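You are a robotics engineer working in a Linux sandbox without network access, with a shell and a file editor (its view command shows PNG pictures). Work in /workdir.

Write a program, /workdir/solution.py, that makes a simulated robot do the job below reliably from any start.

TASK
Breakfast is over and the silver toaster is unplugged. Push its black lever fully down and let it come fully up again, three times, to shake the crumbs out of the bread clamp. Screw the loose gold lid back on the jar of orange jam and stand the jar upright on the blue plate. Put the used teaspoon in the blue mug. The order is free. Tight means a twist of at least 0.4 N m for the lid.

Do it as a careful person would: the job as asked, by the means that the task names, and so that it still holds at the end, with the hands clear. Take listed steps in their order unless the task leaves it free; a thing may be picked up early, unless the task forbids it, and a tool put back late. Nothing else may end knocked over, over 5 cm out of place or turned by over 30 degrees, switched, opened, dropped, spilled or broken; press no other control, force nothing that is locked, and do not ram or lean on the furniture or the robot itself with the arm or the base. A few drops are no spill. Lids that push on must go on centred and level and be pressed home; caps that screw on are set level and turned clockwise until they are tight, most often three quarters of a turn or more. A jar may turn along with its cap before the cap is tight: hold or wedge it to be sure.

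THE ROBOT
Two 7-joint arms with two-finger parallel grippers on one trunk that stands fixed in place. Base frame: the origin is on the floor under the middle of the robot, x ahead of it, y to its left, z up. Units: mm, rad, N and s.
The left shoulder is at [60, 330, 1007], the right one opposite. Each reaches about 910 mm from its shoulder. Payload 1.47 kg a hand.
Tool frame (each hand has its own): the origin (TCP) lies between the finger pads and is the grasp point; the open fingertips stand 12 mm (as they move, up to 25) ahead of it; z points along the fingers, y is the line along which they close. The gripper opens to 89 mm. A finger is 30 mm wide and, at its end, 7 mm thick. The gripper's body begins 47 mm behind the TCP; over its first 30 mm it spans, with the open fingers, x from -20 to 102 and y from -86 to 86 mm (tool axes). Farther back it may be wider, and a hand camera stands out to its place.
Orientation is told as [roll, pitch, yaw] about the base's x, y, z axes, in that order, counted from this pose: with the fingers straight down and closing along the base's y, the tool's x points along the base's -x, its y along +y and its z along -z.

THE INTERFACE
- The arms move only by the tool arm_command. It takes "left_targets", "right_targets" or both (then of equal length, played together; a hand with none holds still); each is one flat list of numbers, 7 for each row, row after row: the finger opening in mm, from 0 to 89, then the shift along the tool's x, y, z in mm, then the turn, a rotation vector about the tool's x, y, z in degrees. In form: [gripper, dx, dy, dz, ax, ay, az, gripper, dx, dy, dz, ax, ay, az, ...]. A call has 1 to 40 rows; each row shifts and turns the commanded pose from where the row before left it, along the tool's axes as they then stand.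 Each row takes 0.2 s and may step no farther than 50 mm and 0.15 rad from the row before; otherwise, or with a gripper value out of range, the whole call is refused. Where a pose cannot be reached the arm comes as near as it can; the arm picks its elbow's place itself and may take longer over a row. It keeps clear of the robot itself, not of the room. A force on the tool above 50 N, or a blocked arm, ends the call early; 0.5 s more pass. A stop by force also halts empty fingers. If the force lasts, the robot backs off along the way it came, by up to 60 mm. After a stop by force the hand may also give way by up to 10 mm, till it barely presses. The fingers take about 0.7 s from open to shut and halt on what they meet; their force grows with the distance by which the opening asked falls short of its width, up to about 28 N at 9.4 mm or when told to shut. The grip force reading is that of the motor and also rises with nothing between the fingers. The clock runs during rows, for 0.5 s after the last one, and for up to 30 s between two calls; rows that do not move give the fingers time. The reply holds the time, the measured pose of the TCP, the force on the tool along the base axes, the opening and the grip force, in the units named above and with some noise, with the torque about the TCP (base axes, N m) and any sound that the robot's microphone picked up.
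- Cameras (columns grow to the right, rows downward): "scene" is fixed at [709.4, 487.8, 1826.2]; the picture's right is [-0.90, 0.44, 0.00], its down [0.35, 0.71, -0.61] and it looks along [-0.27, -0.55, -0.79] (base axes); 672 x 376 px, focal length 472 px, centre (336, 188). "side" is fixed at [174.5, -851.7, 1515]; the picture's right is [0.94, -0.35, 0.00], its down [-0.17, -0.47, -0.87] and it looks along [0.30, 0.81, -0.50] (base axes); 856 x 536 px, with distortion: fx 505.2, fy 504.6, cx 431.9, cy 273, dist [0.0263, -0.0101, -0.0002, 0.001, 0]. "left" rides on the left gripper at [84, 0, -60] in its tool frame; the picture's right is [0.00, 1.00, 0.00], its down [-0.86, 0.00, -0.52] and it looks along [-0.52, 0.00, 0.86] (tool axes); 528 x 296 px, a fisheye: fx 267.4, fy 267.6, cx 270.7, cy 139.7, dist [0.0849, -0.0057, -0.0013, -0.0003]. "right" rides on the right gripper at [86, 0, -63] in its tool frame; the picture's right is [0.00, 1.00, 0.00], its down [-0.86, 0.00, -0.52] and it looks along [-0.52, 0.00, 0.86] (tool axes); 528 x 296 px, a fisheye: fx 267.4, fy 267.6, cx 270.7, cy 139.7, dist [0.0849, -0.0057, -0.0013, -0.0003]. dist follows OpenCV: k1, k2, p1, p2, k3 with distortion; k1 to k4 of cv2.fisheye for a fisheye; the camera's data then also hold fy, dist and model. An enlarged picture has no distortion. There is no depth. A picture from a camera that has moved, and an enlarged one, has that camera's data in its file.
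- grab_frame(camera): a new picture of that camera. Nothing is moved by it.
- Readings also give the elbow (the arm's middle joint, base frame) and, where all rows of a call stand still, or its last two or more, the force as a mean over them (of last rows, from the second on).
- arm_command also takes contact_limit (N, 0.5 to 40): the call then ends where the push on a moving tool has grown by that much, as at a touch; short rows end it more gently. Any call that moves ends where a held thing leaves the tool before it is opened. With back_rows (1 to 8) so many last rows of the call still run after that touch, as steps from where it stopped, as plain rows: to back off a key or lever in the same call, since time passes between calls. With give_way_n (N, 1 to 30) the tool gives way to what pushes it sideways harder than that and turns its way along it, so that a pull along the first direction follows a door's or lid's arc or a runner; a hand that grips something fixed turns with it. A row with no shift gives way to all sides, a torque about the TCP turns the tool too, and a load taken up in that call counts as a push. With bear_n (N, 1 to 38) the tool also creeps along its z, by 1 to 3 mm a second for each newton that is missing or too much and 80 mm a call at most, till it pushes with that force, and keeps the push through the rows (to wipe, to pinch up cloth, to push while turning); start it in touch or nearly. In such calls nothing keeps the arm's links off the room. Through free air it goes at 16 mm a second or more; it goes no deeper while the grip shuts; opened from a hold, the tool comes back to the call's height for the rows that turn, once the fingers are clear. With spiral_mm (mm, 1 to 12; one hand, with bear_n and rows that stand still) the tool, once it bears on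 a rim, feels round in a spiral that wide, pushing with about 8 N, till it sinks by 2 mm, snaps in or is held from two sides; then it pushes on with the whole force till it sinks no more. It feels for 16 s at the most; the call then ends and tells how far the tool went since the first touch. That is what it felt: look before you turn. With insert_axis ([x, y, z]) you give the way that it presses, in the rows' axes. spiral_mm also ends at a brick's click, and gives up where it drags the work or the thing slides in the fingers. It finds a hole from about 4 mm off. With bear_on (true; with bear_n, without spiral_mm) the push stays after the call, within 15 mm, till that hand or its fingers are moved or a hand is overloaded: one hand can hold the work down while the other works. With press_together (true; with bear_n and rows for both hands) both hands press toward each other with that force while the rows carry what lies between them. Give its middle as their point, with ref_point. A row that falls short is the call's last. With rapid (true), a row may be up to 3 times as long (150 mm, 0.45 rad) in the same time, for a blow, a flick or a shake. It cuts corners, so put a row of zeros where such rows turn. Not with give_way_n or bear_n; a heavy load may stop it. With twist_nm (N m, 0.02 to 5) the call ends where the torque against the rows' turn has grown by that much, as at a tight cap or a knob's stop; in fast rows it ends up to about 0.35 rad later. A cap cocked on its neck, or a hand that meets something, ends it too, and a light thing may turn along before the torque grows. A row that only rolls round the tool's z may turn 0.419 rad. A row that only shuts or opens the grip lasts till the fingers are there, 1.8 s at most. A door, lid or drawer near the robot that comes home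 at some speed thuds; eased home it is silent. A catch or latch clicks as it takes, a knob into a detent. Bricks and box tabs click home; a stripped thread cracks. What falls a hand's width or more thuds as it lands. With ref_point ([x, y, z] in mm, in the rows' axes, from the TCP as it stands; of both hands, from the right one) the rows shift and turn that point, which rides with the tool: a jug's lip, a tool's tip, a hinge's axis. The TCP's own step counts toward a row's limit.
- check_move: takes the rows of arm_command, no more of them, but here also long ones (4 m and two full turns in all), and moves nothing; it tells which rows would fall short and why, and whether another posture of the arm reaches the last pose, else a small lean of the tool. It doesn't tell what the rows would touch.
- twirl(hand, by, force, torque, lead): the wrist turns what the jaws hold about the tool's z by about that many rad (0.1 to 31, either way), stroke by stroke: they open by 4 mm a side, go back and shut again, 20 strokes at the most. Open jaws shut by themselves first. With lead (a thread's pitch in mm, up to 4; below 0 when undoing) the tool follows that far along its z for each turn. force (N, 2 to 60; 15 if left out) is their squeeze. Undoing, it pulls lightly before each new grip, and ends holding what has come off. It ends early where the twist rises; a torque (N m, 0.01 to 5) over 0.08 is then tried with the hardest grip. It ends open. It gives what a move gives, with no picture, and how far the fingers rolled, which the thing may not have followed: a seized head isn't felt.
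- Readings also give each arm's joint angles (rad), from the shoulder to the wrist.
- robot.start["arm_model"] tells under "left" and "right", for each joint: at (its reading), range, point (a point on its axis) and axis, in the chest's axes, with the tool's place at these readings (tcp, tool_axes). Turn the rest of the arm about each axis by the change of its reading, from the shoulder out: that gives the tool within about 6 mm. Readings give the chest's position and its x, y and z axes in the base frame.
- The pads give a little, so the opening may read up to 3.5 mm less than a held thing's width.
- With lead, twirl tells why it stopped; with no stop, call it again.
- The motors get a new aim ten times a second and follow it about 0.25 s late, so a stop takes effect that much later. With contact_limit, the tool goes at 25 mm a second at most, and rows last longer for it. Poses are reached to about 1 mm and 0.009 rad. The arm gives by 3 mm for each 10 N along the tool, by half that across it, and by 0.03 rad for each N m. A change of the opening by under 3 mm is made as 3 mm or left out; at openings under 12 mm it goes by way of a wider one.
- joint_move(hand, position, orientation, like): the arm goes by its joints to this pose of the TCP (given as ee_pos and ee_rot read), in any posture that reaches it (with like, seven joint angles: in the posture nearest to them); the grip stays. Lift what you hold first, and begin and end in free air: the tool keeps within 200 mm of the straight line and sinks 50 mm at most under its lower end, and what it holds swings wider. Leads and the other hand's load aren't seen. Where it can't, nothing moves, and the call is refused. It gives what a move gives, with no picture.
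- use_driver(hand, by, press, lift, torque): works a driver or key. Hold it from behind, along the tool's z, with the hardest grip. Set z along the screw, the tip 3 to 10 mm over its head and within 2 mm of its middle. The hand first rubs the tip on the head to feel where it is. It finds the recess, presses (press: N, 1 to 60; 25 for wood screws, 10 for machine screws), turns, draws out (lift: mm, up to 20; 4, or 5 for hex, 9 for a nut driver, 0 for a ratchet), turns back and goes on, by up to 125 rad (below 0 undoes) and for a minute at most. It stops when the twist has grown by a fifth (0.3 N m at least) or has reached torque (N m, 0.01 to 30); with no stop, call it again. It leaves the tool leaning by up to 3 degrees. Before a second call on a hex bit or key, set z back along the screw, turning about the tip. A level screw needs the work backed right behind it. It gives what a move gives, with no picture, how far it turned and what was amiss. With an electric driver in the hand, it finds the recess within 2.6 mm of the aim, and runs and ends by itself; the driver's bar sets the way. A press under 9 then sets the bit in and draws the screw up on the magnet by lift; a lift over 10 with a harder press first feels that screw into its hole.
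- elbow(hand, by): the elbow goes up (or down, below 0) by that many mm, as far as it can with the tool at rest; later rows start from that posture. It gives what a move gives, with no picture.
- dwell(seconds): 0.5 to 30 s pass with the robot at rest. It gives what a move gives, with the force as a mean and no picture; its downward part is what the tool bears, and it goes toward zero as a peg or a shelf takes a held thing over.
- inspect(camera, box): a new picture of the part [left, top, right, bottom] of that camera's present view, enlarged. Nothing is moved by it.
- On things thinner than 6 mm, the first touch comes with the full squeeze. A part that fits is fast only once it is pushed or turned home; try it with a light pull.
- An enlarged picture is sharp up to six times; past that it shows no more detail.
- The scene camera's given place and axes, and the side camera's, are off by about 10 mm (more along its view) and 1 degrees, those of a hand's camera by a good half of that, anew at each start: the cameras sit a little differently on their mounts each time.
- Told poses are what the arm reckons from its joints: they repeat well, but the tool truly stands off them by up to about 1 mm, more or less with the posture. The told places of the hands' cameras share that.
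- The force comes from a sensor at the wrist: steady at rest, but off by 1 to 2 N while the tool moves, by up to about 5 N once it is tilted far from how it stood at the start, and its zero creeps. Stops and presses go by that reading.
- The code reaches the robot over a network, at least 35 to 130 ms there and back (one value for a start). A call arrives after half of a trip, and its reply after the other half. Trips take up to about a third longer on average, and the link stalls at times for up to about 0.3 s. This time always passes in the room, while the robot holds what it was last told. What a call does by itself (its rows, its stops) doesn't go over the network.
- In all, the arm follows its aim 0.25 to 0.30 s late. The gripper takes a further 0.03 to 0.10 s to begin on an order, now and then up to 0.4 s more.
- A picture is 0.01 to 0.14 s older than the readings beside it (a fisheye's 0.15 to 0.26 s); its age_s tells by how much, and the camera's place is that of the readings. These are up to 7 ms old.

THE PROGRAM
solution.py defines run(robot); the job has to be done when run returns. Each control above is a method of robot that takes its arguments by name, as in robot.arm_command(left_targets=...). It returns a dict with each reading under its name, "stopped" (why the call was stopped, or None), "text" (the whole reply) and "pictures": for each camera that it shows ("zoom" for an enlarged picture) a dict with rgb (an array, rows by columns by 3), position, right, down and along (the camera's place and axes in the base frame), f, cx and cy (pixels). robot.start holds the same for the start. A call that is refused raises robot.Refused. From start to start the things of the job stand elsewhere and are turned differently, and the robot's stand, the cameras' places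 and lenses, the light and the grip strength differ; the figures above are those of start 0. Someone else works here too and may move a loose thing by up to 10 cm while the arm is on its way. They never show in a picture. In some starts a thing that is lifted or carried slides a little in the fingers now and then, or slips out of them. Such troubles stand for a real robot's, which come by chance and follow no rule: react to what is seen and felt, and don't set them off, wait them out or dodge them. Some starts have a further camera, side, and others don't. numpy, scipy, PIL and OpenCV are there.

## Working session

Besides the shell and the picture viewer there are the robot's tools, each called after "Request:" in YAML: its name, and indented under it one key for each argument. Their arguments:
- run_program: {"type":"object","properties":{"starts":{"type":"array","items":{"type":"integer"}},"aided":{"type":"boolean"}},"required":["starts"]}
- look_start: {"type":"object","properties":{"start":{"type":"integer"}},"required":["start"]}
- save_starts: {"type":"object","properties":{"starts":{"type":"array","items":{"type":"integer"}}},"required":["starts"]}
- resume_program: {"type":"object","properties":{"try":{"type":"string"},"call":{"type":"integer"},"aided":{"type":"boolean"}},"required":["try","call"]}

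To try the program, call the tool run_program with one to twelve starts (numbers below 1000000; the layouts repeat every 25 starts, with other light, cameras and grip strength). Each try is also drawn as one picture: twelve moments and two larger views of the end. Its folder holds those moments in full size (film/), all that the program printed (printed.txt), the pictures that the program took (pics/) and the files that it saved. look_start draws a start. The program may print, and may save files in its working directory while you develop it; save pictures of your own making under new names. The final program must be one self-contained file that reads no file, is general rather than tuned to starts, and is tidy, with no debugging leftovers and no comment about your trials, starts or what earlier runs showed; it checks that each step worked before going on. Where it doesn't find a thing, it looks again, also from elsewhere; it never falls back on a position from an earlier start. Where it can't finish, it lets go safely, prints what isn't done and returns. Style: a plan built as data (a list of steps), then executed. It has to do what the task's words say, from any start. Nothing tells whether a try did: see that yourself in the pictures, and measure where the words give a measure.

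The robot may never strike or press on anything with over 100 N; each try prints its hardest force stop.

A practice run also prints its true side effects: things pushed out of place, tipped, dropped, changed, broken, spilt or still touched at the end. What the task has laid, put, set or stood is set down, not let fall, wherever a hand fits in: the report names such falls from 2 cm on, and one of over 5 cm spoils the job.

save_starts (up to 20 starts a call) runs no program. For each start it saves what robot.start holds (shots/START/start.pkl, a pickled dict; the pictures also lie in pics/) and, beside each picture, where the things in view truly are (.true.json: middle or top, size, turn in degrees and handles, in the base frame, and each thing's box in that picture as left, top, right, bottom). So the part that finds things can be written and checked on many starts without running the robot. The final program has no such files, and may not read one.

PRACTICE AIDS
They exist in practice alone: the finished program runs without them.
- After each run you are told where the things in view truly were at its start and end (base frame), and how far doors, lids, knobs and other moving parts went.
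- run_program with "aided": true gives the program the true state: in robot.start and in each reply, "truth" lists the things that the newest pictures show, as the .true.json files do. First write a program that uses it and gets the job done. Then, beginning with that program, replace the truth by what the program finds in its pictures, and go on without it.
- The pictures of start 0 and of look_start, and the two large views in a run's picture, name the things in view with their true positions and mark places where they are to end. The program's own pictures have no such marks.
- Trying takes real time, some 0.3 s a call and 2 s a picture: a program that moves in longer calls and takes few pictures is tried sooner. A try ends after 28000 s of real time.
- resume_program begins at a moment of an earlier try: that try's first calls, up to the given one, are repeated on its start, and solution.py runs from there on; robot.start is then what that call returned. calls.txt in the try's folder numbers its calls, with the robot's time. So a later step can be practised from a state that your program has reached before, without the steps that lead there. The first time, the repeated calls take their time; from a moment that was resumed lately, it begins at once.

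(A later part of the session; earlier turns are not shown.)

Request:
run_program:
  starts: [201,202,205,208,209,210,212,213,216,220,221,224]
  aided: true

```text
start 201: the program ran to its end; ended at 209 s after 108 calls; force stops 0; side effects: none; picture: runs/048_start201/film.png
truly, at the start (base frame, mm): toaster lever middle [931.0, 120.0, 1041.0], slid to -0.0 (shut 0.0, open 76.0); apricot jam jar middle [691.0, 77.0, 966.0], turned -175.0 degrees; side plate top [524.0, 479.0, 921.0], turned -82.0 degrees; teaspoon middle [536.0, -97.0, 922.0], turned -64.0 degrees; mug blue top [617.0, -400.0, 922.0], turned -126.0 degrees; lid middle [550.0, 70.0, 922.0], turned -90.0 degrees
truly, at the end (base frame, mm): toaster lever middle [931.0, 120.0, 1041.0], slid to -0.0 (shut 0.0, open 76.0); apricot jam jar middle [691.0, 77.0, 966.0], turned -175.0 degrees; side plate top [524.0, 479.0, 921.0], turned -82.0 degrees; teaspoon middle [630.0, -390.0, 983.0], turned -144.0 degrees; mug blue top [617.0, -400.0, 922.0], turned -126.0 degrees; third tripod leg middle [455.0, 635.0, 958.0], turned to 2.7 degrees (shut 0.0, open 52.0); side plate middle [524.0, 479.0, 925.0], turned -82.0 degrees; second tripod leg middle [458.0, 622.0, 928.0], turned to 2.2 degrees (shut 0.0, open 52.0); first tripod leg middle [454.0, 665.0, 930.0], turned to 7.7 degrees (shut 0.0, open 52.0)
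truly, parts that move: toaster lever slides from 0 (shut) to 76 (open) mm: -0 at the start, -0 to -0 on the way, -0 at the end; third tripod leg turns from 0 (shut) to 52 (open) degrees: 2.7 at the start, 2.7 to 2.7 on the way, 2.7 at the end; second tripod leg turns from 0 (shut) to 52 (open) degrees: 2.2 at the start, 2.2 to 2.2 on the way, 2.2 at the end; first tripod leg turns from 0 (shut) to 52 (open) degrees: 7.7 at the start, 7.7 to 7.7 on the way, 7.7 at the end; kettle switch turns from 0 (shut) to 14 (open) degrees: 0 at the start, 0 to 0 on the way, 0 at the end; kettle lid turns from 0 (shut) to 82 (open) degrees: -0 at the start, -0 to -0 on the way, -0 at the end; toaster browning dial turns from 0 (shut) to 250 (open) degrees: 100 at the start, 100 to 100 on the way, 100 at the end; toaster cancel button slides from 0 (shut) to 2 (open) mm: -0 at the start, -0 to -0 on the way, -0 at the end
The job is done.

start 202: the program ran to its end; ended at 192 s after 108 calls; force stops 0; side effects: none; picture: runs/048_start202/film.png
truly, at the start (base frame, mm): toaster lever middle [831.0, 20.0, 1041.0], slid to -0.0 (shut 0.0, open 76.0); apricot jam jar middle [617.0, -96.0, 966.0], turned 20.0 degrees; side plate top [415.0, 163.0, 921.0], turned -13.0 degrees; teaspoon middle [462.0, -287.0, 922.0], turned 91.0 degrees; mug blue top [466.0, -477.0, 922.0], turned -139.0 degrees; third tripod leg middle [355.0, 535.0, 958.0], turned to 2.7 degrees (shut 0.0, open 52.0); first tripod leg middle [354.0, 565.0, 930.0], turned to 7.7 degrees (shut 0.0, open 52.0); second tripod leg middle [358.0, 522.0, 928.0], turned to 2.2 degrees (shut 0.0, open 52.0); phone tripod middle [541.0, 560.0, 948.0], turned 97.0 degrees; tripod extension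 middle [590.0, 565.0, 951.0], slid to 0.0 (shut 0.0, open 150.0); lid middle [450.0, -30.0, 922.0], turned -90.0 degrees; tripod thumb screw middle [677.0, 604.0, 956.0], turned to 0.0 degrees (shut 0.0, open 120.0); phone clamp jaw middle [713.0, 580.0, 991.0], slid to -0.0 (shut 0.0, open 28.0); mug middle [453.0, -489.0, 962.0], turned -139.0 degrees; tripod head middle [703.0, 578.0, 947.0], turned to 85.0 degrees (shut 0.0, open 85.0)
truly, at the end (base frame, mm): toaster lever middle [831.0, 20.0, 1041.0], slid to -0.0 (shut 0.0, open 76.0); apricot jam jar middle [617.0, -96.0, 966.0], turned 20.0 degrees; side plate top [415.0, 163.0, 921.0], turned -13.0 degrees; teaspoon middle [472.0, -493.0, 983.0], turned 117.0 degrees; mug blue top [466.0, -477.0, 922.0], turned -139.0 degrees; third tripod leg middle [355.0, 535.0, 958.0], turned to 2.7 degrees (shut 0.0, open 52.0); mug middle [453.0, -489.0, 962.0], turned -139.0 degrees; second tripod leg middle [358.0, 522.0, 928.0], turned to 2.2 degrees (shut 0.0, open 52.0); first tripod leg middle [354.0, 565.0, 930.0], turned to 7.7 degrees (shut 0.0, open 52.0); phone tripod middle [541.0, 560.0, 948.0], turned 97.0 degrees
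truly, parts that move: toaster lever slides from 0 (shut) to 76 (open) mm: -0 at the start, -0 to -0 on the way, -0 at the end; third tripod leg turns from 0 (shut) to 52 (open) degrees: 2.7 at the start, 2.7 to 2.7 on the way, 2.7 at the end; first tripod leg turns from 0 (shut) to 52 (open) degrees: 7.7 at the start, 7.7 to 7.7 on the way, 7.7 at the end; second tripod leg turns from 0 (shut) to 52 (open) degrees: 2.2 at the start, 2.2 to 2.2 on the way, 2.2 at the end; tripod extension slides from 0 (shut) to 150 (open) mm: 0 at the start, 0 to 0 on the way, 0 at the end; tripod thumb screw turns from 0 (shut) to 120 (open) degrees: 0 at the start, 0 to 0 on the way, 0 at the end; phone clamp jaw slides from 0 (shut) to 28 (open) mm: -0 at the start, -0 to -0 on the way, -0 at the end; tripod head turns from 0 (shut) to 85 (open) degrees: 85 at the start, 85 to 85 on the way, 85 at the end
The job is done.

start 205: the program ran to its end; ended at 208 s after 108 calls; force stops 0; side effects: none; picture: runs/048_start205/film.png
truly, at the start (base frame, mm): toaster lever middle [881.0, 120.0, 1041.0], slid to -0.0 (shut 0.0, open 76.0); apricot jam jar middle [709.0, 53.0, 966.0], turned 57.0 degrees; side plate top [509.0, 466.0, 921.0], turned -6.0 degrees; teaspoon middle [411.0, -63.0, 922.0], turned 63.0 degrees; mug blue top [733.0, -250.0, 922.0], turned 82.0 degrees; lid middle [500.0, 70.0, 922.0], turned -90.0 degrees
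truly, at the end (base frame, mm): toaster lever middle [881.0, 120.0, 1041.0], slid to -0.0 (shut 0.0, open 76.0); apricot jam jar middle [709.0, 53.0, 966.0], turned 57.0 degrees; side plate top [509.0, 466.0, 921.0], turned -6.0 degrees; teaspoon middle [745.0, -258.0, 982.0], turned 139.0 degrees; mug blue top [733.0, -250.0, 922.0], turned 82.0 degrees; third tripod leg middle [405.0, 635.0, 958.0], turned to 2.7 degrees (shut 0.0, open 52.0); second tripod leg middle [408.0, 622.0, 928.0], turned to 2.2 degrees (shut 0.0, open 52.0); side plate middle [509.0, 466.0, 925.0], turned -6.0 degrees; first tripod leg middle [404.0, 665.0, 930.0], turned to 7.7 degrees (shut 0.0, open 52.0)
truly, parts that move: toaster lever slides from 0 (shut) to 76 (open) mm: -0 at the start, -0 to -0 on the way, -0 at the end; third tripod leg turns from 0 (shut) to 52 (open) degrees: 2.7 at the start, 2.7 to 2.7 on the way, 2.7 at the end; second tripod leg turns from 0 (shut) to 52 (open) degrees: 2.2 at the start, 2.2 to 2.2 on the way, 2.2 at the end; first tripod leg turns from 0 (shut) to 52 (open) degrees: 7.7 at the start, 7.7 to 7.7 on the way, 7.7 at the end; kettle switch turns from 0 (shut) to 14 (open) degrees: 0 at the start, 0 to 0 on the way, 0 at the end; kettle lid turns from 0 (shut) to 82 (open) degrees: -0 at the start, -0 to -0 on the way, -0 at the end; toaster browning dial turns from 0 (shut) to 250 (open) degrees: 100 at the start, 100 to 100 on the way, 100 at the end; toaster cancel button slides from 0 (shut) to 2 (open) mm: -0 at the start, -0 to -0 on the way, -0 at the end
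The job is done.

start 208: the program ran to its end; ended at 210 s after 108 calls; force stops 0; side effects: none; picture: runs/048_start208/film.png
truly, at the start (base frame, mm): toaster lever middle [881.0, 70.0, 1041.0], slid to -0.0 (shut 0.0, open 76.0); apricot jam jar middle [666.0, -13.0, 966.0], turned 25.0 degrees; side plate top [467.0, 298.0, 921.0], turned 102.0 degrees; teaspoon middle [600.0, -375.0, 922.0], turned -158.0 degrees; mug blue top [629.0, -209.0, 922.0], turned -150.0 degrees; lid middle [500.0, 20.0, 922.0], turned -90.0 degrees; side plate middle [467.0, 298.0, 925.0], turned 102.0 degrees
truly, at the end (base frame, mm): toaster lever middle [881.0, 70.0, 1041.0], slid to -0.0 (shut 0.0, open 76.0); apricot jam jar middle [666.0, -13.0, 966.0], turned 25.0 degrees; side plate top [467.0, 298.0, 921.0], turned 102.0 degrees; teaspoon middle [637.0, -195.0, 983.0], turned -125.0 degrees; mug blue top [629.0, -209.0, 922.0], turned -150.0 degrees; third tripod leg middle [405.0, 585.0, 958.0], turned to 2.7 degrees (shut 0.0, open 52.0); second tripod leg middle [408.0, 572.0, 928.0], turned to 2.2 degrees (shut 0.0, open 52.0); first tripod leg middle [404.0, 615.0, 930.0], turned to 7.7 degrees (shut 0.0, open 52.0); side plate middle [467.0, 298.0, 925.0], turned 102.0 degrees
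truly, parts that move: toaster lever slides from 0 (shut) to 76 (open) mm: -0 at the start, -0 to -0 on the way, -0 at the end; third tripod leg turns from 0 (shut) to 52 (open) degrees: 2.7 at the start, 2.7 to 2.7 on the way, 2.7 at the end; second tripod leg turns from 0 (shut) to 52 (open) degrees: 2.2 at the start, 2.2 to 2.2 on the way, 2.2 at the end; first tripod leg turns from 0 (shut) to 52 (open) degrees: 7.7 at the start, 7.7 to 7.7 on the way, 7.7 at the end; kettle lid turns from 0 (shut) to 82 (open) degrees: -0 at the start, -0 to -0 on the way, -0 at the end; kettle switch turns from 0 (shut) to 14 (open) degrees: 0 at the start, 0 to 0 on the way, 0 at the end; toaster browning dial turns from 0 (shut) to 250 (open) degrees: 100 at the start, 100 to 100 on the way, 100 at the end; toaster cancel button slides from 0 (shut) to 2 (open) mm: -0 at the start, -0 to -0 on the way, -0 at the end
The job is done.

start 209: the program ran to its end; ended at 222 s after 108 calls; force stops 0; side effects: none; picture: runs/048_start209/film.png
truly, at the start (base frame, mm): toaster lever middle [831.0, 120.0, 1041.0], slid to -0.0 (shut 0.0, open 76.0); apricot jam jar middle [734.0, -139.0, 966.0], turned 176.0 degrees; side plate top [421.0, 356.0, 921.0], turned -162.0 degrees; teaspoon middle [386.0, -181.0, 922.0], turned -68.0 degrees; mug blue top [572.0, -248.0, 922.0], turned 28.0 degrees; lid middle [450.0, 70.0, 922.0], turned -90.0 degrees; side plate middle [421.0, 356.0, 925.0], turned -162.0 degrees; mug middle [588.0, -240.0, 962.0], turned 28.0 degrees
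truly, at the end (base frame, mm): toaster lever middle [831.0, 120.0, 1041.0], slid to -0.0 (shut 0.0, open 76.0); apricot jam jar middle [734.0, -139.0, 966.0], turned 176.0 degrees; side plate top [421.0, 356.0, 921.0], turned -162.0 degrees; teaspoon middle [581.0, -235.0, 983.0], turned -128.0 degrees; mug blue top [572.0, -248.0, 922.0], turned 28.0 degrees; side plate middle [421.0, 356.0, 925.0], turned -162.0 degrees; third tripod leg middle [355.0, 635.0, 958.0], turned to 2.7 degrees (shut 0.0, open 52.0); second tripod leg middle [358.0, 622.0, 928.0], turned to 2.2 degrees (shut 0.0, open 52.0); first tripod leg middle [354.0, 665.0, 930.0], turned to 7.7 degrees (shut 0.0, open 52.0)
truly, parts that move: toaster lever slides from 0 (shut) to 76 (open) mm: -0 at the start, -0 to -0 on the way, -0 at the end; third tripod leg turns from 0 (shut) to 52 (open) degrees: 2.7 at the start, 2.7 to 2.7 on the way, 2.7 at the end; second tripod leg turns from 0 (shut) to 52 (open) degrees: 2.2 at the start, 2.2 to 2.2 on the way, 2.2 at the end; first tripod leg turns from 0 (shut) to 52 (open) degrees: 7.7 at the start, 7.7 to 7.7 on the way, 7.7 at the end; kettle switch turns from 0 (shut) to 14 (open) degrees: 0 at the start, 0 to 0 on the way, 0 at the end; kettle lid turns from 0 (shut) to 82 (open) degrees: -0 at the start, -0 to -0 on the way, -0 at the end; toaster browning dial turns from 0 (shut) to 250 (open) degrees: 100 at the start, 100 to 100 on the way, 100 at the end; toaster cancel button slides from 0 (shut) to 2 (open) mm: -0 at the start, -0 to -0 on the way, -0 at the end
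The job is done.

start 210: the program ran to its end; ended at 344 s after 184 calls; force stops 0; side effects: none; picture: runs/048_start210/film.png
truly, at the start (base frame, mm): toaster lever middle [831.0, 20.0, 1041.0], slid to -0.0 (shut 0.0, open 76.0); apricot jam jar middle [572.0, -194.0, 966.0], turned 45.0 degrees; side plate top [432.0, 200.0, 921.0], turned 86.0 degrees; teaspoon middle [700.0, -189.0, 922.0], turned 130.0 degrees; mug blue top [608.0, -378.0, 922.0], turned 60.0 degrees; third tripod leg middle [355.0, 535.0, 958.0], turned to 2.7 degrees (shut 0.0, open 52.0); first tripod leg middle [354.0, 565.0, 930.0], turned to 7.7 degrees (shut 0.0, open 52.0); second tripod leg middle [358.0, 522.0, 928.0], turned to 2.2 degrees (shut 0.0, open 52.0); phone tripod middle [541.0, 560.0, 948.0], turned 97.0 degrees; tripod extension middle [590.0, 565.0, 951.0], slid to 0.0 (shut 0.0, open 150.0); lid middle [450.0, -30.0, 922.0], turned -90.0 degrees; tripod thumb screw middle [677.0, 604.0, 956.0], turned to 0.0 degrees (shut 0.0, open 120.0); phone clamp jaw middle [713.0, 580.0, 991.0], slid to -0.0 (shut 0.0, open 28.0); tripod head middle [703.0, 578.0, 947.0], turned to 85.0 degrees (shut 0.0, open 85.0); mug middle [617.0, -362.0, 962.0], turned 60.0 degrees
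truly, at the end (base frame, mm): toaster lever middle [831.0, 20.0, 1041.0], slid to -0.0 (shut 0.0, open 76.0); apricot jam jar middle [572.0, -194.0, 966.0], turned 45.0 degrees; side plate top [432.0, 200.0, 921.0], turned 86.0 degrees; teaspoon middle [615.0, -385.0, 980.0], turned 131.0 degrees; mug blue top [608.0, -378.0, 922.0], turned 60.0 degrees; third tripod leg middle [355.0, 535.0, 958.0], turned to 2.7 degrees (shut 0.0, open 52.0); second tripod leg middle [358.0, 522.0, 928.0], turned to 2.2 degrees (shut 0.0, open 52.0); first tripod leg middle [354.0, 565.0, 930.0], turned to 7.7 degrees (shut 0.0, open 52.0); phone tripod middle [541.0, 560.0, 948.0], turned 97.0 degrees; side plate middle [432.0, 200.0, 925.0], turned 86.0 degrees
truly, parts that move: toaster lever slides from 0 (shut) to 76 (open) mm: -0 at the start, -0 to -0 on the way, -0 at the end; third tripod leg turns from 0 (shut) to 52 (open) degrees: 2.7 at the start, 2.7 to 2.7 on the way, 2.7 at the end; first tripod leg turns from 0 (shut) to 52 (open) degrees: 7.7 at the start, 7.7 to 7.7 on the way, 7.7 at the end; second tripod leg turns from 0 (shut) to 52 (open) degrees: 2.2 at the start, 2.2 to 2.2 on the way, 2.2 at the end; tripod extension slides from 0 (shut) to 150 (open) mm: 0 at the start, 0 to 0 on the way, 0 at the end; tripod thumb screw turns from 0 (shut) to 120 (open) degrees: 0 at the start, 0 to 0 on the way, 0 at the end; phone clamp jaw slides from 0 (shut) to 28 (open) mm: -0 at the start, -0 to -0 on the way, -0 at the end; tripod head turns from 0 (shut) to 85 (open) degrees: 85 at the start, 85 to 85 on the way, 85 at the end
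Setback: the mug is not seen where it was
The job is done.

start 212: the program ran to its end; ended at 204 s after 108 calls; force stops 0; side effects: none; picture: runs/048_start212/film.png
truly, at the start (base frame, mm): toaster lever middle [881.0, 170.0, 1041.0], slid to -0.0 (shut 0.0, open 76.0); apricot jam jar middle [666.0, -28.0, 966.0], turned 106.0 degrees; side plate top [470.0, 343.0, 921.0], turned 78.0 degrees; teaspoon middle [453.0, -191.0, 922.0], turned 142.0 degrees; mug blue top [531.0, -317.0, 922.0], turned -102.0 degrees; mug middle [527.0, -335.0, 962.0], turned -102.0 degrees; third tripod leg middle [405.0, 685.0, 958.0], turned to 2.7 degrees (shut 0.0, open 52.0); second tripod leg middle [408.0, 672.0, 928.0], turned to 2.2 degrees (shut 0.0, open 52.0); first tripod leg middle [404.0, 715.0, 930.0], turned to 7.7 degrees (shut 0.0, open 52.0); lid middle [500.0, 120.0, 922.0], turned -90.0 degrees
truly, at the end (base frame, mm): toaster lever middle [881.0, 170.0, 1041.0], slid to -0.0 (shut 0.0, open 76.0); apricot jam jar middle [666.0, -28.0, 966.0], turned 106.0 degrees; side plate top [470.0, 343.0, 921.0], turned 78.0 degrees; teaspoon middle [554.0, -313.0, 985.0], turned -157.0 degrees; mug blue top [536.0, -317.0, 922.0], turned -110.0 degrees; side plate middle [470.0, 343.0, 925.0], turned 78.0 degrees; mug middle [530.0, -334.0, 962.0], turned -110.0 degrees; third tripod leg middle [405.0, 685.0, 958.0], turned to 2.7 degrees (shut 0.0, open 52.0); second tripod leg middle [408.0, 672.0, 928.0], turned to 2.2 degrees (shut 0.0, open 52.0)
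truly, parts that move: toaster lever slides from 0 (shut) to 76 (open) mm: -0 at the start, -0 to -0 on the way, -0 at the end; third tripod leg turns from 0 (shut) to 52 (open) degrees: 2.7 at the start, 2.7 to 2.7 on the way, 2.7 at the end; second tripod leg turns from 0 (shut) to 52 (open) degrees: 2.2 at the start, 2.2 to 2.2 on the way, 2.2 at the end; first tripod leg turns from 0 (shut) to 52 (open) degrees: 7.7 at the start, 7.7 to 7.7 on the way, 7.7 at the end; kettle switch turns from 0 (shut) to 14 (open) degrees: 0 at the start, 0 to 0 on the way, 0 at the end; kettle lid turns from 0 (shut) to 82 (open) degrees: -0 at the start, -0 to -0 on the way, -0 at the end; toaster browning dial turns from 0 (shut) to 250 (open) degrees: 100 at the start, 100 to 100 on the way, 100 at the end; toaster cancel button slides from 0 (shut) to 2 (open) mm: -0 at the start, -0 to -0 on the way, -0 at the end
The job is done.

start 213: the program ran to its end; ended at 210 s after 108 calls; force stops 0; side effects: none; picture: runs/048_start213/film.png
truly, at the start (base frame, mm): toaster lever middle [881.0, 70.0, 1041.0], slid to -0.0 (shut 0.0, open 76.0); apricot jam jar middle [723.0, -160.0, 966.0], turned -8.0 degrees; side plate top [486.0, 401.0, 921.0], turned -96.0 degrees; teaspoon middle [563.0, -323.0, 922.0], turned 89.0 degrees; mug blue top [473.0, -173.0, 922.0], turned 87.0 degrees; lid middle [500.0, 20.0, 922.0], turned -90.0 degrees; mug middle [474.0, -155.0, 962.0], turned 87.0 degrees; side plate middle [486.0, 401.0, 925.0], turned -96.0 degrees
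truly, at the end (base frame, mm): toaster lever middle [881.0, 70.0, 1041.0], slid to -0.0 (shut 0.0, open 76.0); apricot jam jar middle [723.0, -160.0, 966.0], turned -8.0 degrees; side plate top [486.0, 401.0, 921.0], turned -96.0 degrees; teaspoon middle [473.0, -158.0, 982.0], turned -96.0 degrees; mug blue top [473.0, -173.0, 922.0], turned 87.0 degrees; third tripod leg middle [405.0, 585.0, 958.0], turned to 2.7 degrees (shut 0.0, open 52.0); second tripod leg middle [408.0, 572.0, 928.0], turned to 2.2 degrees (shut 0.0, open 52.0); side plate middle [486.0, 401.0, 925.0], turned -96.0 degrees; first tripod leg middle [404.0, 615.0, 930.0], turned to 7.7 degrees (shut 0.0, open 52.0)
truly, parts that move: toaster lever slides from 0 (shut) to 76 (open) mm: -0 at the start, -0 to -0 on the way, -0 at the end; third tripod leg turns from 0 (shut) to 52 (open) degrees: 2.7 at the start, 2.7 to 2.7 on the way, 2.7 at the end; second tripod leg turns from 0 (shut) to 52 (open) degrees: 2.2 at the start, 2.2 to 2.2 on the way, 2.2 at the end; first tripod leg turns from 0 (shut) to 52 (open) degrees: 7.7 at the start, 7.7 to 7.7 on the way, 7.7 at the end; kettle lid turns from 0 (shut) to 82 (open) degrees: -0 at the start, -0 to -0 on the way, -0 at the end; kettle switch turns from 0 (shut) to 14 (open) degrees: 0 at the start, 0 to 0 on the way, 0 at the end; toaster browning dial turns from 0 (shut) to 250 (open) degrees: 100 at the start, 100 to 100 on the way, 100 at the end; toaster cancel button slides from 0 (shut) to 2 (open) mm: -0 at the start, -0 to -0 on the way, -0 at the end
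The job is done.

start 216: the program ran to its end; ended at 206 s after 108 calls; force stops 0; side effects: none; picture: runs/048_start216/film.png
truly, at the start (base frame, mm): toaster lever middle [881.0, 170.0, 1041.0], slid to -0.0 (shut 0.0, open 76.0); apricot jam jar middle [701.0, -34.0, 966.0], turned -140.0 degrees; side plate top [483.0, 303.0, 921.0], turned -89.0 degrees; teaspoon middle [439.0, -205.0, 922.0], turned 58.0 degrees; mug blue top [557.0, -353.0, 922.0], turned 72.0 degrees; third tripod leg middle [405.0, 685.0, 958.0], turned to 2.7 degrees (shut 0.0, open 52.0); mug middle [562.0, -336.0, 962.0], turned 72.0 degrees; second tripod leg middle [408.0, 672.0, 928.0], turned to 2.2 degrees (shut 0.0, open 52.0); first tripod leg middle [404.0, 715.0, 930.0], turned to 7.7 degrees (shut 0.0, open 52.0); lid middle [500.0, 120.0, 922.0], turned -90.0 degrees
truly, at the end (base frame, mm): toaster lever middle [881.0, 170.0, 1041.0], slid to -0.0 (shut 0.0, open 76.0); apricot jam jar middle [701.0, -34.0, 966.0], turned -140.0 degrees; side plate top [483.0, 303.0, 921.0], turned -89.0 degrees; teaspoon middle [559.0, -368.0, 982.0], turned 93.0 degrees; mug blue top [557.0, -353.0, 922.0], turned 72.0 degrees; side plate middle [483.0, 303.0, 925.0], turned -89.0 degrees; mug middle [562.0, -336.0, 962.0], turned 72.0 degrees; third tripod leg middle [405.0, 685.0, 958.0], turned to 2.7 degrees (shut 0.0, open 52.0); second tripod leg middle [408.0, 672.0, 928.0], turned to 2.2 degrees (shut 0.0, open 52.0)
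truly, parts that move: toaster lever slides from 0 (shut) to 76 (open) mm: -0 at the start, -0 to -0 on the way, -0 at the end; third tripod leg turns from 0 (shut) to 52 (open) degrees: 2.7 at the start, 2.7 to 2.7 on the way, 2.7 at the end; second tripod leg turns from 0 (shut) to 52 (open) degrees: 2.2 at the start, 2.2 to 2.2 on the way, 2.2 at the end; first tripod leg turns from 0 (shut) to 52 (open) degrees: 7.7 at the start, 7.7 to 7.7 on the way, 7.7 at the end; kettle switch turns from 0 (shut) to 14 (open) degrees: 0 at the start, 0 to 0 on the way, 0 at the end; kettle lid turns from 0 (shut) to 82 (open) degrees: -0 at the start, -0 to -0 on the way, -0 at the end; toaster browning dial turns from 0 (shut) to 250 (open) degrees: 100 at the start, 100 to 100 on the way, 100 at the end; toaster cancel button slides from 0 (shut) to 2 (open) mm: -0 at the start, -0 to -0 on the way, -0 at the end
The job is done.

start 220: the program ran to its end; ended at 217 s after 108 calls; force stops 0; side effects: none; picture: runs/048_start220/film.png
truly, at the start (base frame, mm): toaster lever middle [881.0, 70.0, 1041.0], slid to -0.0 (shut 0.0, open 76.0); apricot jam jar middle [671.0, -54.0, 966.0], turned -109.0 degrees; side plate top [473.0, 271.0, 921.0], turned -119.0 degrees; teaspoon middle [409.0, -20.0, 922.0], turned -99.0 degrees; mug blue top [437.0, -393.0, 922.0], turned 126.0 degrees; side plate middle [473.0, 271.0, 925.0], turned -119.0 degrees; mug middle [427.0, -378.0, 962.0], turned 126.0 degrees; lid middle [500.0, 20.0, 922.0], turned -90.0 degrees
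truly, at the end (base frame, mm): toaster lever middle [881.0, 70.0, 1041.0], slid to -0.0 (shut 0.0, open 76.0); apricot jam jar middle [671.0, -54.0, 966.0], turned -109.0 degrees; side plate top [473.0, 271.0, 921.0], turned -119.0 degrees; teaspoon middle [439.0, -405.0, 982.0], turned 66.0 degrees; mug blue top [437.0, -393.0, 922.0], turned 126.0 degrees; mug middle [427.0, -378.0, 962.0], turned 126.0 degrees; third tripod leg middle [405.0, 585.0, 958.0], turned to 2.7 degrees (shut 0.0, open 52.0); second tripod leg middle [408.0, 572.0, 928.0], turned to 2.2 degrees (shut 0.0, open 52.0); first tripod leg middle [404.0, 615.0, 930.0], turned to 7.7 degrees (shut 0.0, open 52.0); side plate middle [473.0, 271.0, 925.0], turned -119.0 degrees
truly, parts that move: toaster lever slides from 0 (shut) to 76 (open) mm: -0 at the start, -0 to -0 on the way, -0 at the end; third tripod leg turns from 0 (shut) to 52 (open) degrees: 2.7 at the start, 2.7 to 2.7 on the way, 2.7 at the end; second tripod leg turns from 0 (shut) to 52 (open) degrees: 2.2 at the start, 2.2 to 2.2 on the way, 2.2 at the end; first tripod leg turns from 0 (shut) to 52 (open) degrees: 7.7 at the start, 7.7 to 7.7 on the way, 7.7 at the end; kettle lid turns from 0 (shut) to 82 (open) degrees: -0 at the start, -0 to -0 on the way, -0 at the end; kettle switch turns from 0 (shut) to 14 (open) degrees: 0 at the start, 0 to 0 on the way, 0 at the end; toaster browning dial turns from 0 (shut) to 250 (open) degrees: 100 at the start, 100 to 100 on the way, 100 at the end; toaster cancel button slides from 0 (shut) to 2 (open) mm: -0 at the start, -0 to -0 on the way, -0 at the end
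The job is done.

start 221: the program ran to its end; ended at 199 s after 108 calls; force stops 0; side effects: none; picture: runs/048_start221/film.png
truly, at the start (base frame, mm): toaster lever middle [831.0, 70.0, 1041.0], slid to -0.0 (shut 0.0, open 76.0); apricot jam jar middle [716.0, -80.0, 966.0], turned -154.0 degrees; side plate top [431.0, 353.0, 921.0], turned -108.0 degrees; teaspoon middle [619.0, -113.0, 922.0], turned 77.0 degrees; mug blue top [487.0, -144.0, 922.0], turned 78.0 degrees; mug middle [491.0, -126.0, 962.0], turned 78.0 degrees; lid middle [450.0, 20.0, 922.0], turned -90.0 degrees; side plate middle [431.0, 353.0, 925.0], turned -108.0 degrees
truly, at the end (base frame, mm): toaster lever middle [831.0, 70.0, 1041.0], slid to -0.0 (shut 0.0, open 76.0); apricot jam jar middle [716.0, -80.0, 966.0], turned -154.0 degrees; side plate top [431.0, 353.0, 921.0], turned -108.0 degrees; teaspoon middle [493.0, -158.0, 983.0], turned 117.0 degrees; mug blue top [487.0, -144.0, 922.0], turned 78.0 degrees; third tripod leg middle [355.0, 585.0, 958.0], turned to 2.7 degrees (shut 0.0, open 52.0); second tripod leg middle [358.0, 572.0, 928.0], turned to 2.2 degrees (shut 0.0, open 52.0); side plate middle [431.0, 353.0, 925.0], turned -108.0 degrees; first tripod leg middle [354.0, 615.0, 930.0], turned to 7.7 degrees (shut 0.0, open 52.0); phone tripod middle [541.0, 610.0, 948.0], turned 97.0 degrees
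truly, parts that move: toaster lever slides from 0 (shut) to 76 (open) mm: -0 at the start, -0 to -0 on the way, -0 at the end; third tripod leg turns from 0 (shut) to 52 (open) degrees: 2.7 at the start, 2.7 to 2.7 on the way, 2.7 at the end; second tripod leg turns from 0 (shut) to 52 (open) degrees: 2.2 at the start, 2.2 to 2.2 on the way, 2.2 at the end; first tripod leg turns from 0 (shut) to 52 (open) degrees: 7.7 at the start, 7.7 to 7.7 on the way, 7.7 at the end; kettle switch turns from 0 (shut) to 14 (open) degrees: 0 at the start, 0 to 0 on the way, 0 at the end; toaster browning dial turns from 0 (shut) to 250 (open) degrees: 100 at the start, 100 to 100 on the way, 100 at the end; kettle lid turns from 0 (shut) to 82 (open) degrees: -0 at the start, -0 to -0 on the way, -0 at the end; toaster cancel button slides from 0 (shut) to 2 (open) mm: -0 at the start, -0 to -0 on the way, -0 at the end
The job is done.

start 224: the program ran to its end; ended at 295 s after 153 calls; force stops 0; side effects: none; picture: runs/048_start224/film.png
truly, at the start (base frame, mm): toaster lever middle [831.0, 70.0, 1041.0], slid to -0.0 (shut 0.0, open 76.0); apricot jam jar middle [654.0, 35.0, 966.0], turned -106.0 degrees; side plate top [459.0, 240.0, 921.0], turned 95.0 degrees; teaspoon middle [418.0, -139.0, 922.0], turned -49.0 degrees; mug blue top [498.0, -331.0, 922.0], turned 174.0 degrees; third tripod leg middle [355.0, 585.0, 958.0], turned to 2.7 degrees (shut 0.0, open 52.0); lid middle [450.0, 20.0, 922.0], turned -90.0 degrees; mug middle [480.0, -329.0, 962.0], turned 174.0 degrees; second tripod leg middle [358.0, 572.0, 928.0], turned to 2.2 degrees (shut 0.0, open 52.0); first tripod leg middle [354.0, 615.0, 930.0], turned to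 7.7 degrees (shut 0.0, open 52.0); phone tripod middle [541.0, 610.0, 948.0], turned 97.0 degrees
truly, at the end (base frame, mm): toaster lever middle [831.0, 70.0, 1041.0], slid to -0.0 (shut 0.0, open 76.0); apricot jam jar middle [654.0, 35.0, 966.0], turned -106.0 degrees; side plate top [459.0, 240.0, 921.0], turned 95.0 degrees; teaspoon middle [508.0, -342.0, 982.0], turned 135.0 degrees; mug blue top [498.0, -331.0, 922.0], turned 174.0 degrees; third tripod leg middle [355.0, 585.0, 958.0], turned to 2.7 degrees (shut 0.0, open 52.0); second tripod leg middle [358.0, 572.0, 928.0], turned to 2.2 degrees (shut 0.0, open 52.0); mug middle [480.0, -329.0, 962.0], turned 174.0 degrees; first tripod leg middle [354.0, 615.0, 930.0], turned to 7.7 degrees (shut 0.0, open 52.0); side plate middle [459.0, 240.0, 925.0], turned 95.0 degrees; phone tripod middle [541.0, 610.0, 948.0], turned 97.0 degrees
truly, parts that move: toaster lever slides from 0 (shut) to 76 (open) mm: -0 at the start, -0 to -0 on the way, -0 at the end; third tripod leg turns from 0 (shut) to 52 (open) degrees: 2.7 at the start, 2.7 to 2.7 on the way, 2.7 at the end; second tripod leg turns from 0 (shut) to 52 (open) degrees: 2.2 at the start, 2.2 to 2.2 on the way, 2.2 at the end; first tripod leg turns from 0 (shut) to 52 (open) degrees: 7.7 at the start, 7.7 to 7.7 on the way, 7.7 at the end; kettle switch turns from 0 (shut) to 14 (open) degrees: 0 at the start, 0 to 0 on the way, 0 at the end; toaster browning dial turns from 0 (shut) to 250 (open) degrees: 100 at the start, 100 to 100 on the way, 100 at the end; kettle lid turns from 0 (shut) to 82 (open) degrees: -0 at the start, -0 to -0 on the way, -0 at the end; toaster cancel button slides from 0 (shut) to 2 (open) mm: -0 at the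 start, -0 to -0 on the way, -0 at the end
Setback: the spoon is not seen where it was
The job is done.
```

```bash
cd /workdir; ls; ls dev | head -50; wc -l src/*.py; ls -d tries/* runs/* 2>/dev/null | tail -20
```

```text
dev
pics
runs
shots
solution.py
src
start0
ctx.sh
data.py
e1.py
e2.py
e3.py
e4.py
e5.py
e6.py
e7.py
e8.py
exp63.py
exp_thread.py
force_drop.py
force_jar.py
force_lid.py
force_spoon.py
hold.py
kin.py
lg.sh
lib0.py
lid.sh
log.sh
m.png
m1.png
m2.png
mk.sh
mm.py
mont.py
only_spoon.py
ov.py
rect.py
sh.py
show.py
solution_v1.py
src_v1
summ.py
surv.py
t_bare.py
t_cal.py
t_cj.py
t_cj2.py
t_cj3.py
t_cj4.py
t_cj5.py
t_dbg.py
t_dbg2.py
t_edge.py
t_edge2.py
t_inmug.py
t_inmug2.py
  116 src/a_base.py
  199 src/b_arm.py
  117 src/c_view.py
  141 src/d_round.py
  114 src/e_outline.py
  404 src/f_plan.py
  366 src/g_job.py
   44 src/h_main.py
 1501 total
runs/046_start68
runs/046_start82
runs/047_start1000
runs/047_start1001
runs/047_start1002
runs/047_start1003
runs/047_start1004
runs/047_start1005
runs/048_start201
runs/048_start202
runs/048_start205
runs/048_start208
runs/048_start209
runs/048_start210
runs/048_start212
runs/048_start213
runs/048_start216
runs/048_start220
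runs/048_start221
runs/048_start224
```

```bash
cd /workdir; cat dev/lg.sh; cat dev/mk.sh; cat src/a_base.py
```

```text
#!/bin/bash
# lg.sh RUN FROM TO [W]
R=$(ls -d /workdir/runs/$1* | tail -1)
sed -n "${2:-1},${3:-99999}p" $R/log.txt | grep -v -E "inspect| joi |arm [lr] 1  p.*w88" | sed -E 's/\| (right|left) joints allow[^]]*\]//; s/stopped in row ([0-9]+) \([a-z]+ hand\)/r\1/; s/the force on the tool changed by as much as was asked.*/touch/; s/; the commanded pose.*//; s/, /,/g' | cut -c1-${4:-220}
#!/bin/bash
cd /workdir; cat src/*.py dev/wrap.py > solution.py; python -c "import solution" && rm -rf __pycache__
"""Clear up after breakfast: close the jam jar and serve it, work the toaster's lever, put the teaspoon in the mug.

The hand cameras survey the counter before and after each step of PLAN, at the end of this file. A step picks a route
that keeps clear of what was seen, looks again on its way, and feels for each contact. After a setback the hands
set down what they hold and withdraw, and the next survey decides what is still to do.

Units are mm, N and N m; angles are in degrees unless they are joint angles or rotation vectors.
A pose is a pair: the TCP and the tool's axes (as columns), both in the base frame.
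"""
import collections
import contextlib
import functools
import itertools
from collections.abc import Callable
from dataclasses import dataclass, field, replace

import cv2
import numpy as np
from scipy import ndimage, optimize
from scipy.spatial import cKDTree
from scipy.spatial.transform import Rotation

UP, UPRIGHT = np.array([0.0, 0.0, 1.0]), np.eye(3)
TOOL_AT_ZERO = np.diag([-1.0, 1.0, -1.0])
OPEN, SHUT = 89.0, 0.0
WIDTHS = {"jar": (66, 76), "lid": (56, 64), "spoon": (1, 12)}
MOST_ROWS = 40


class Failed(Exception):
    """A step did not work this time."""


# ---------------------------------------------------------------- geometry

def heading(degrees):
    return np.array([np.cos(np.radians(degrees)), np.sin(np.radians(degrees)), 0.0])


def bearing(vector):
    return np.degrees(np.arctan2(vector[1], vector[0]))


def wrap(degrees):
    return (degrees + 180) % 360 - 180


def at(xy, z):
    return np.array([xy[0], xy[1], z], float)


def gap(a, b):
    """Distance between two points, seen from above."""
    return np.hypot(a[0] - b[0], a[1] - b[1])


def turn(vector):
    return Rotation.from_rotvec(vector).as_matrix()


def turn_between(a, b):
    """Rotation vector, in a's axes, that takes the orientation a to b."""
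    return Rotation.from_matrix(a.T @ b).as_rotvec()


def pointing(azimuth, down=90.0, roll=0.0):
    """Tool axes with the fingers toward an azimuth, `down` degrees under the horizon.

    Unrolled, the camera is on top; with the fingers straight down it is toward the azimuth.
    """
    z = heading(azimuth) * np.cos(np.radians(down)) - UP * np.sin(np.radians(down))
    y = heading(azimuth - 90)
    return np.c_[np.cross(y, z), y, z] @ turn(UP * np.radians(roll))


def slant(pose):
    """By how many degrees the fingers are off straight down."""
    return np.degrees(np.arccos(np.clip(-pose[1][2, 2], -1, 1)))


def fingertip(opening):
    """How far the fingertips stand ahead of the TCP; the fingers swing on 55 mm links."""
    return np.sqrt(55.0 ** 2 - (opening / 2 - 9.0) ** 2) - 30.0


def between(start, end, shares):
    """Poses at these shares of the straight way between two poses."""
    spin = turn_between(start[1], end[1])
    return [(start[0] + s * (end[0] - start[0]), start[1] @ turn(s * spin)) for s in shares]


def even_shares(start, end, step, angle):
    """Shares that cut the way between two poses into even pieces of at most so many mm and rad."""
    spin = np.linalg.norm(turn_between(start[1], end[1]))
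    count = int(np.ceil(max(np.linalg.norm(end[0] - start[0]) / step, spin / angle, 1e-3)))
    return np.arange(1, count + 1) / count


def way_through(poses, step, angle):
    """Closely spaced poses on the straight ways through the given ones, without the first."""
    return [pose for start, end in itertools.pairwise(poses)
            for pose in between(start, end, even_shares(start, end, step, angle))]


def shifted(pose, shift):
    return pose[0] + shift, pose[1]


def level_with(pose, other):
    """The pose at the other one's height."""
    return at(pose[0], other[0][2]), pose[1]


def backed(pose, distance):
    """The pose drawn back along the fingers."""
    return pose[0] - distance * pose[1][:, 2], pose[1]
```

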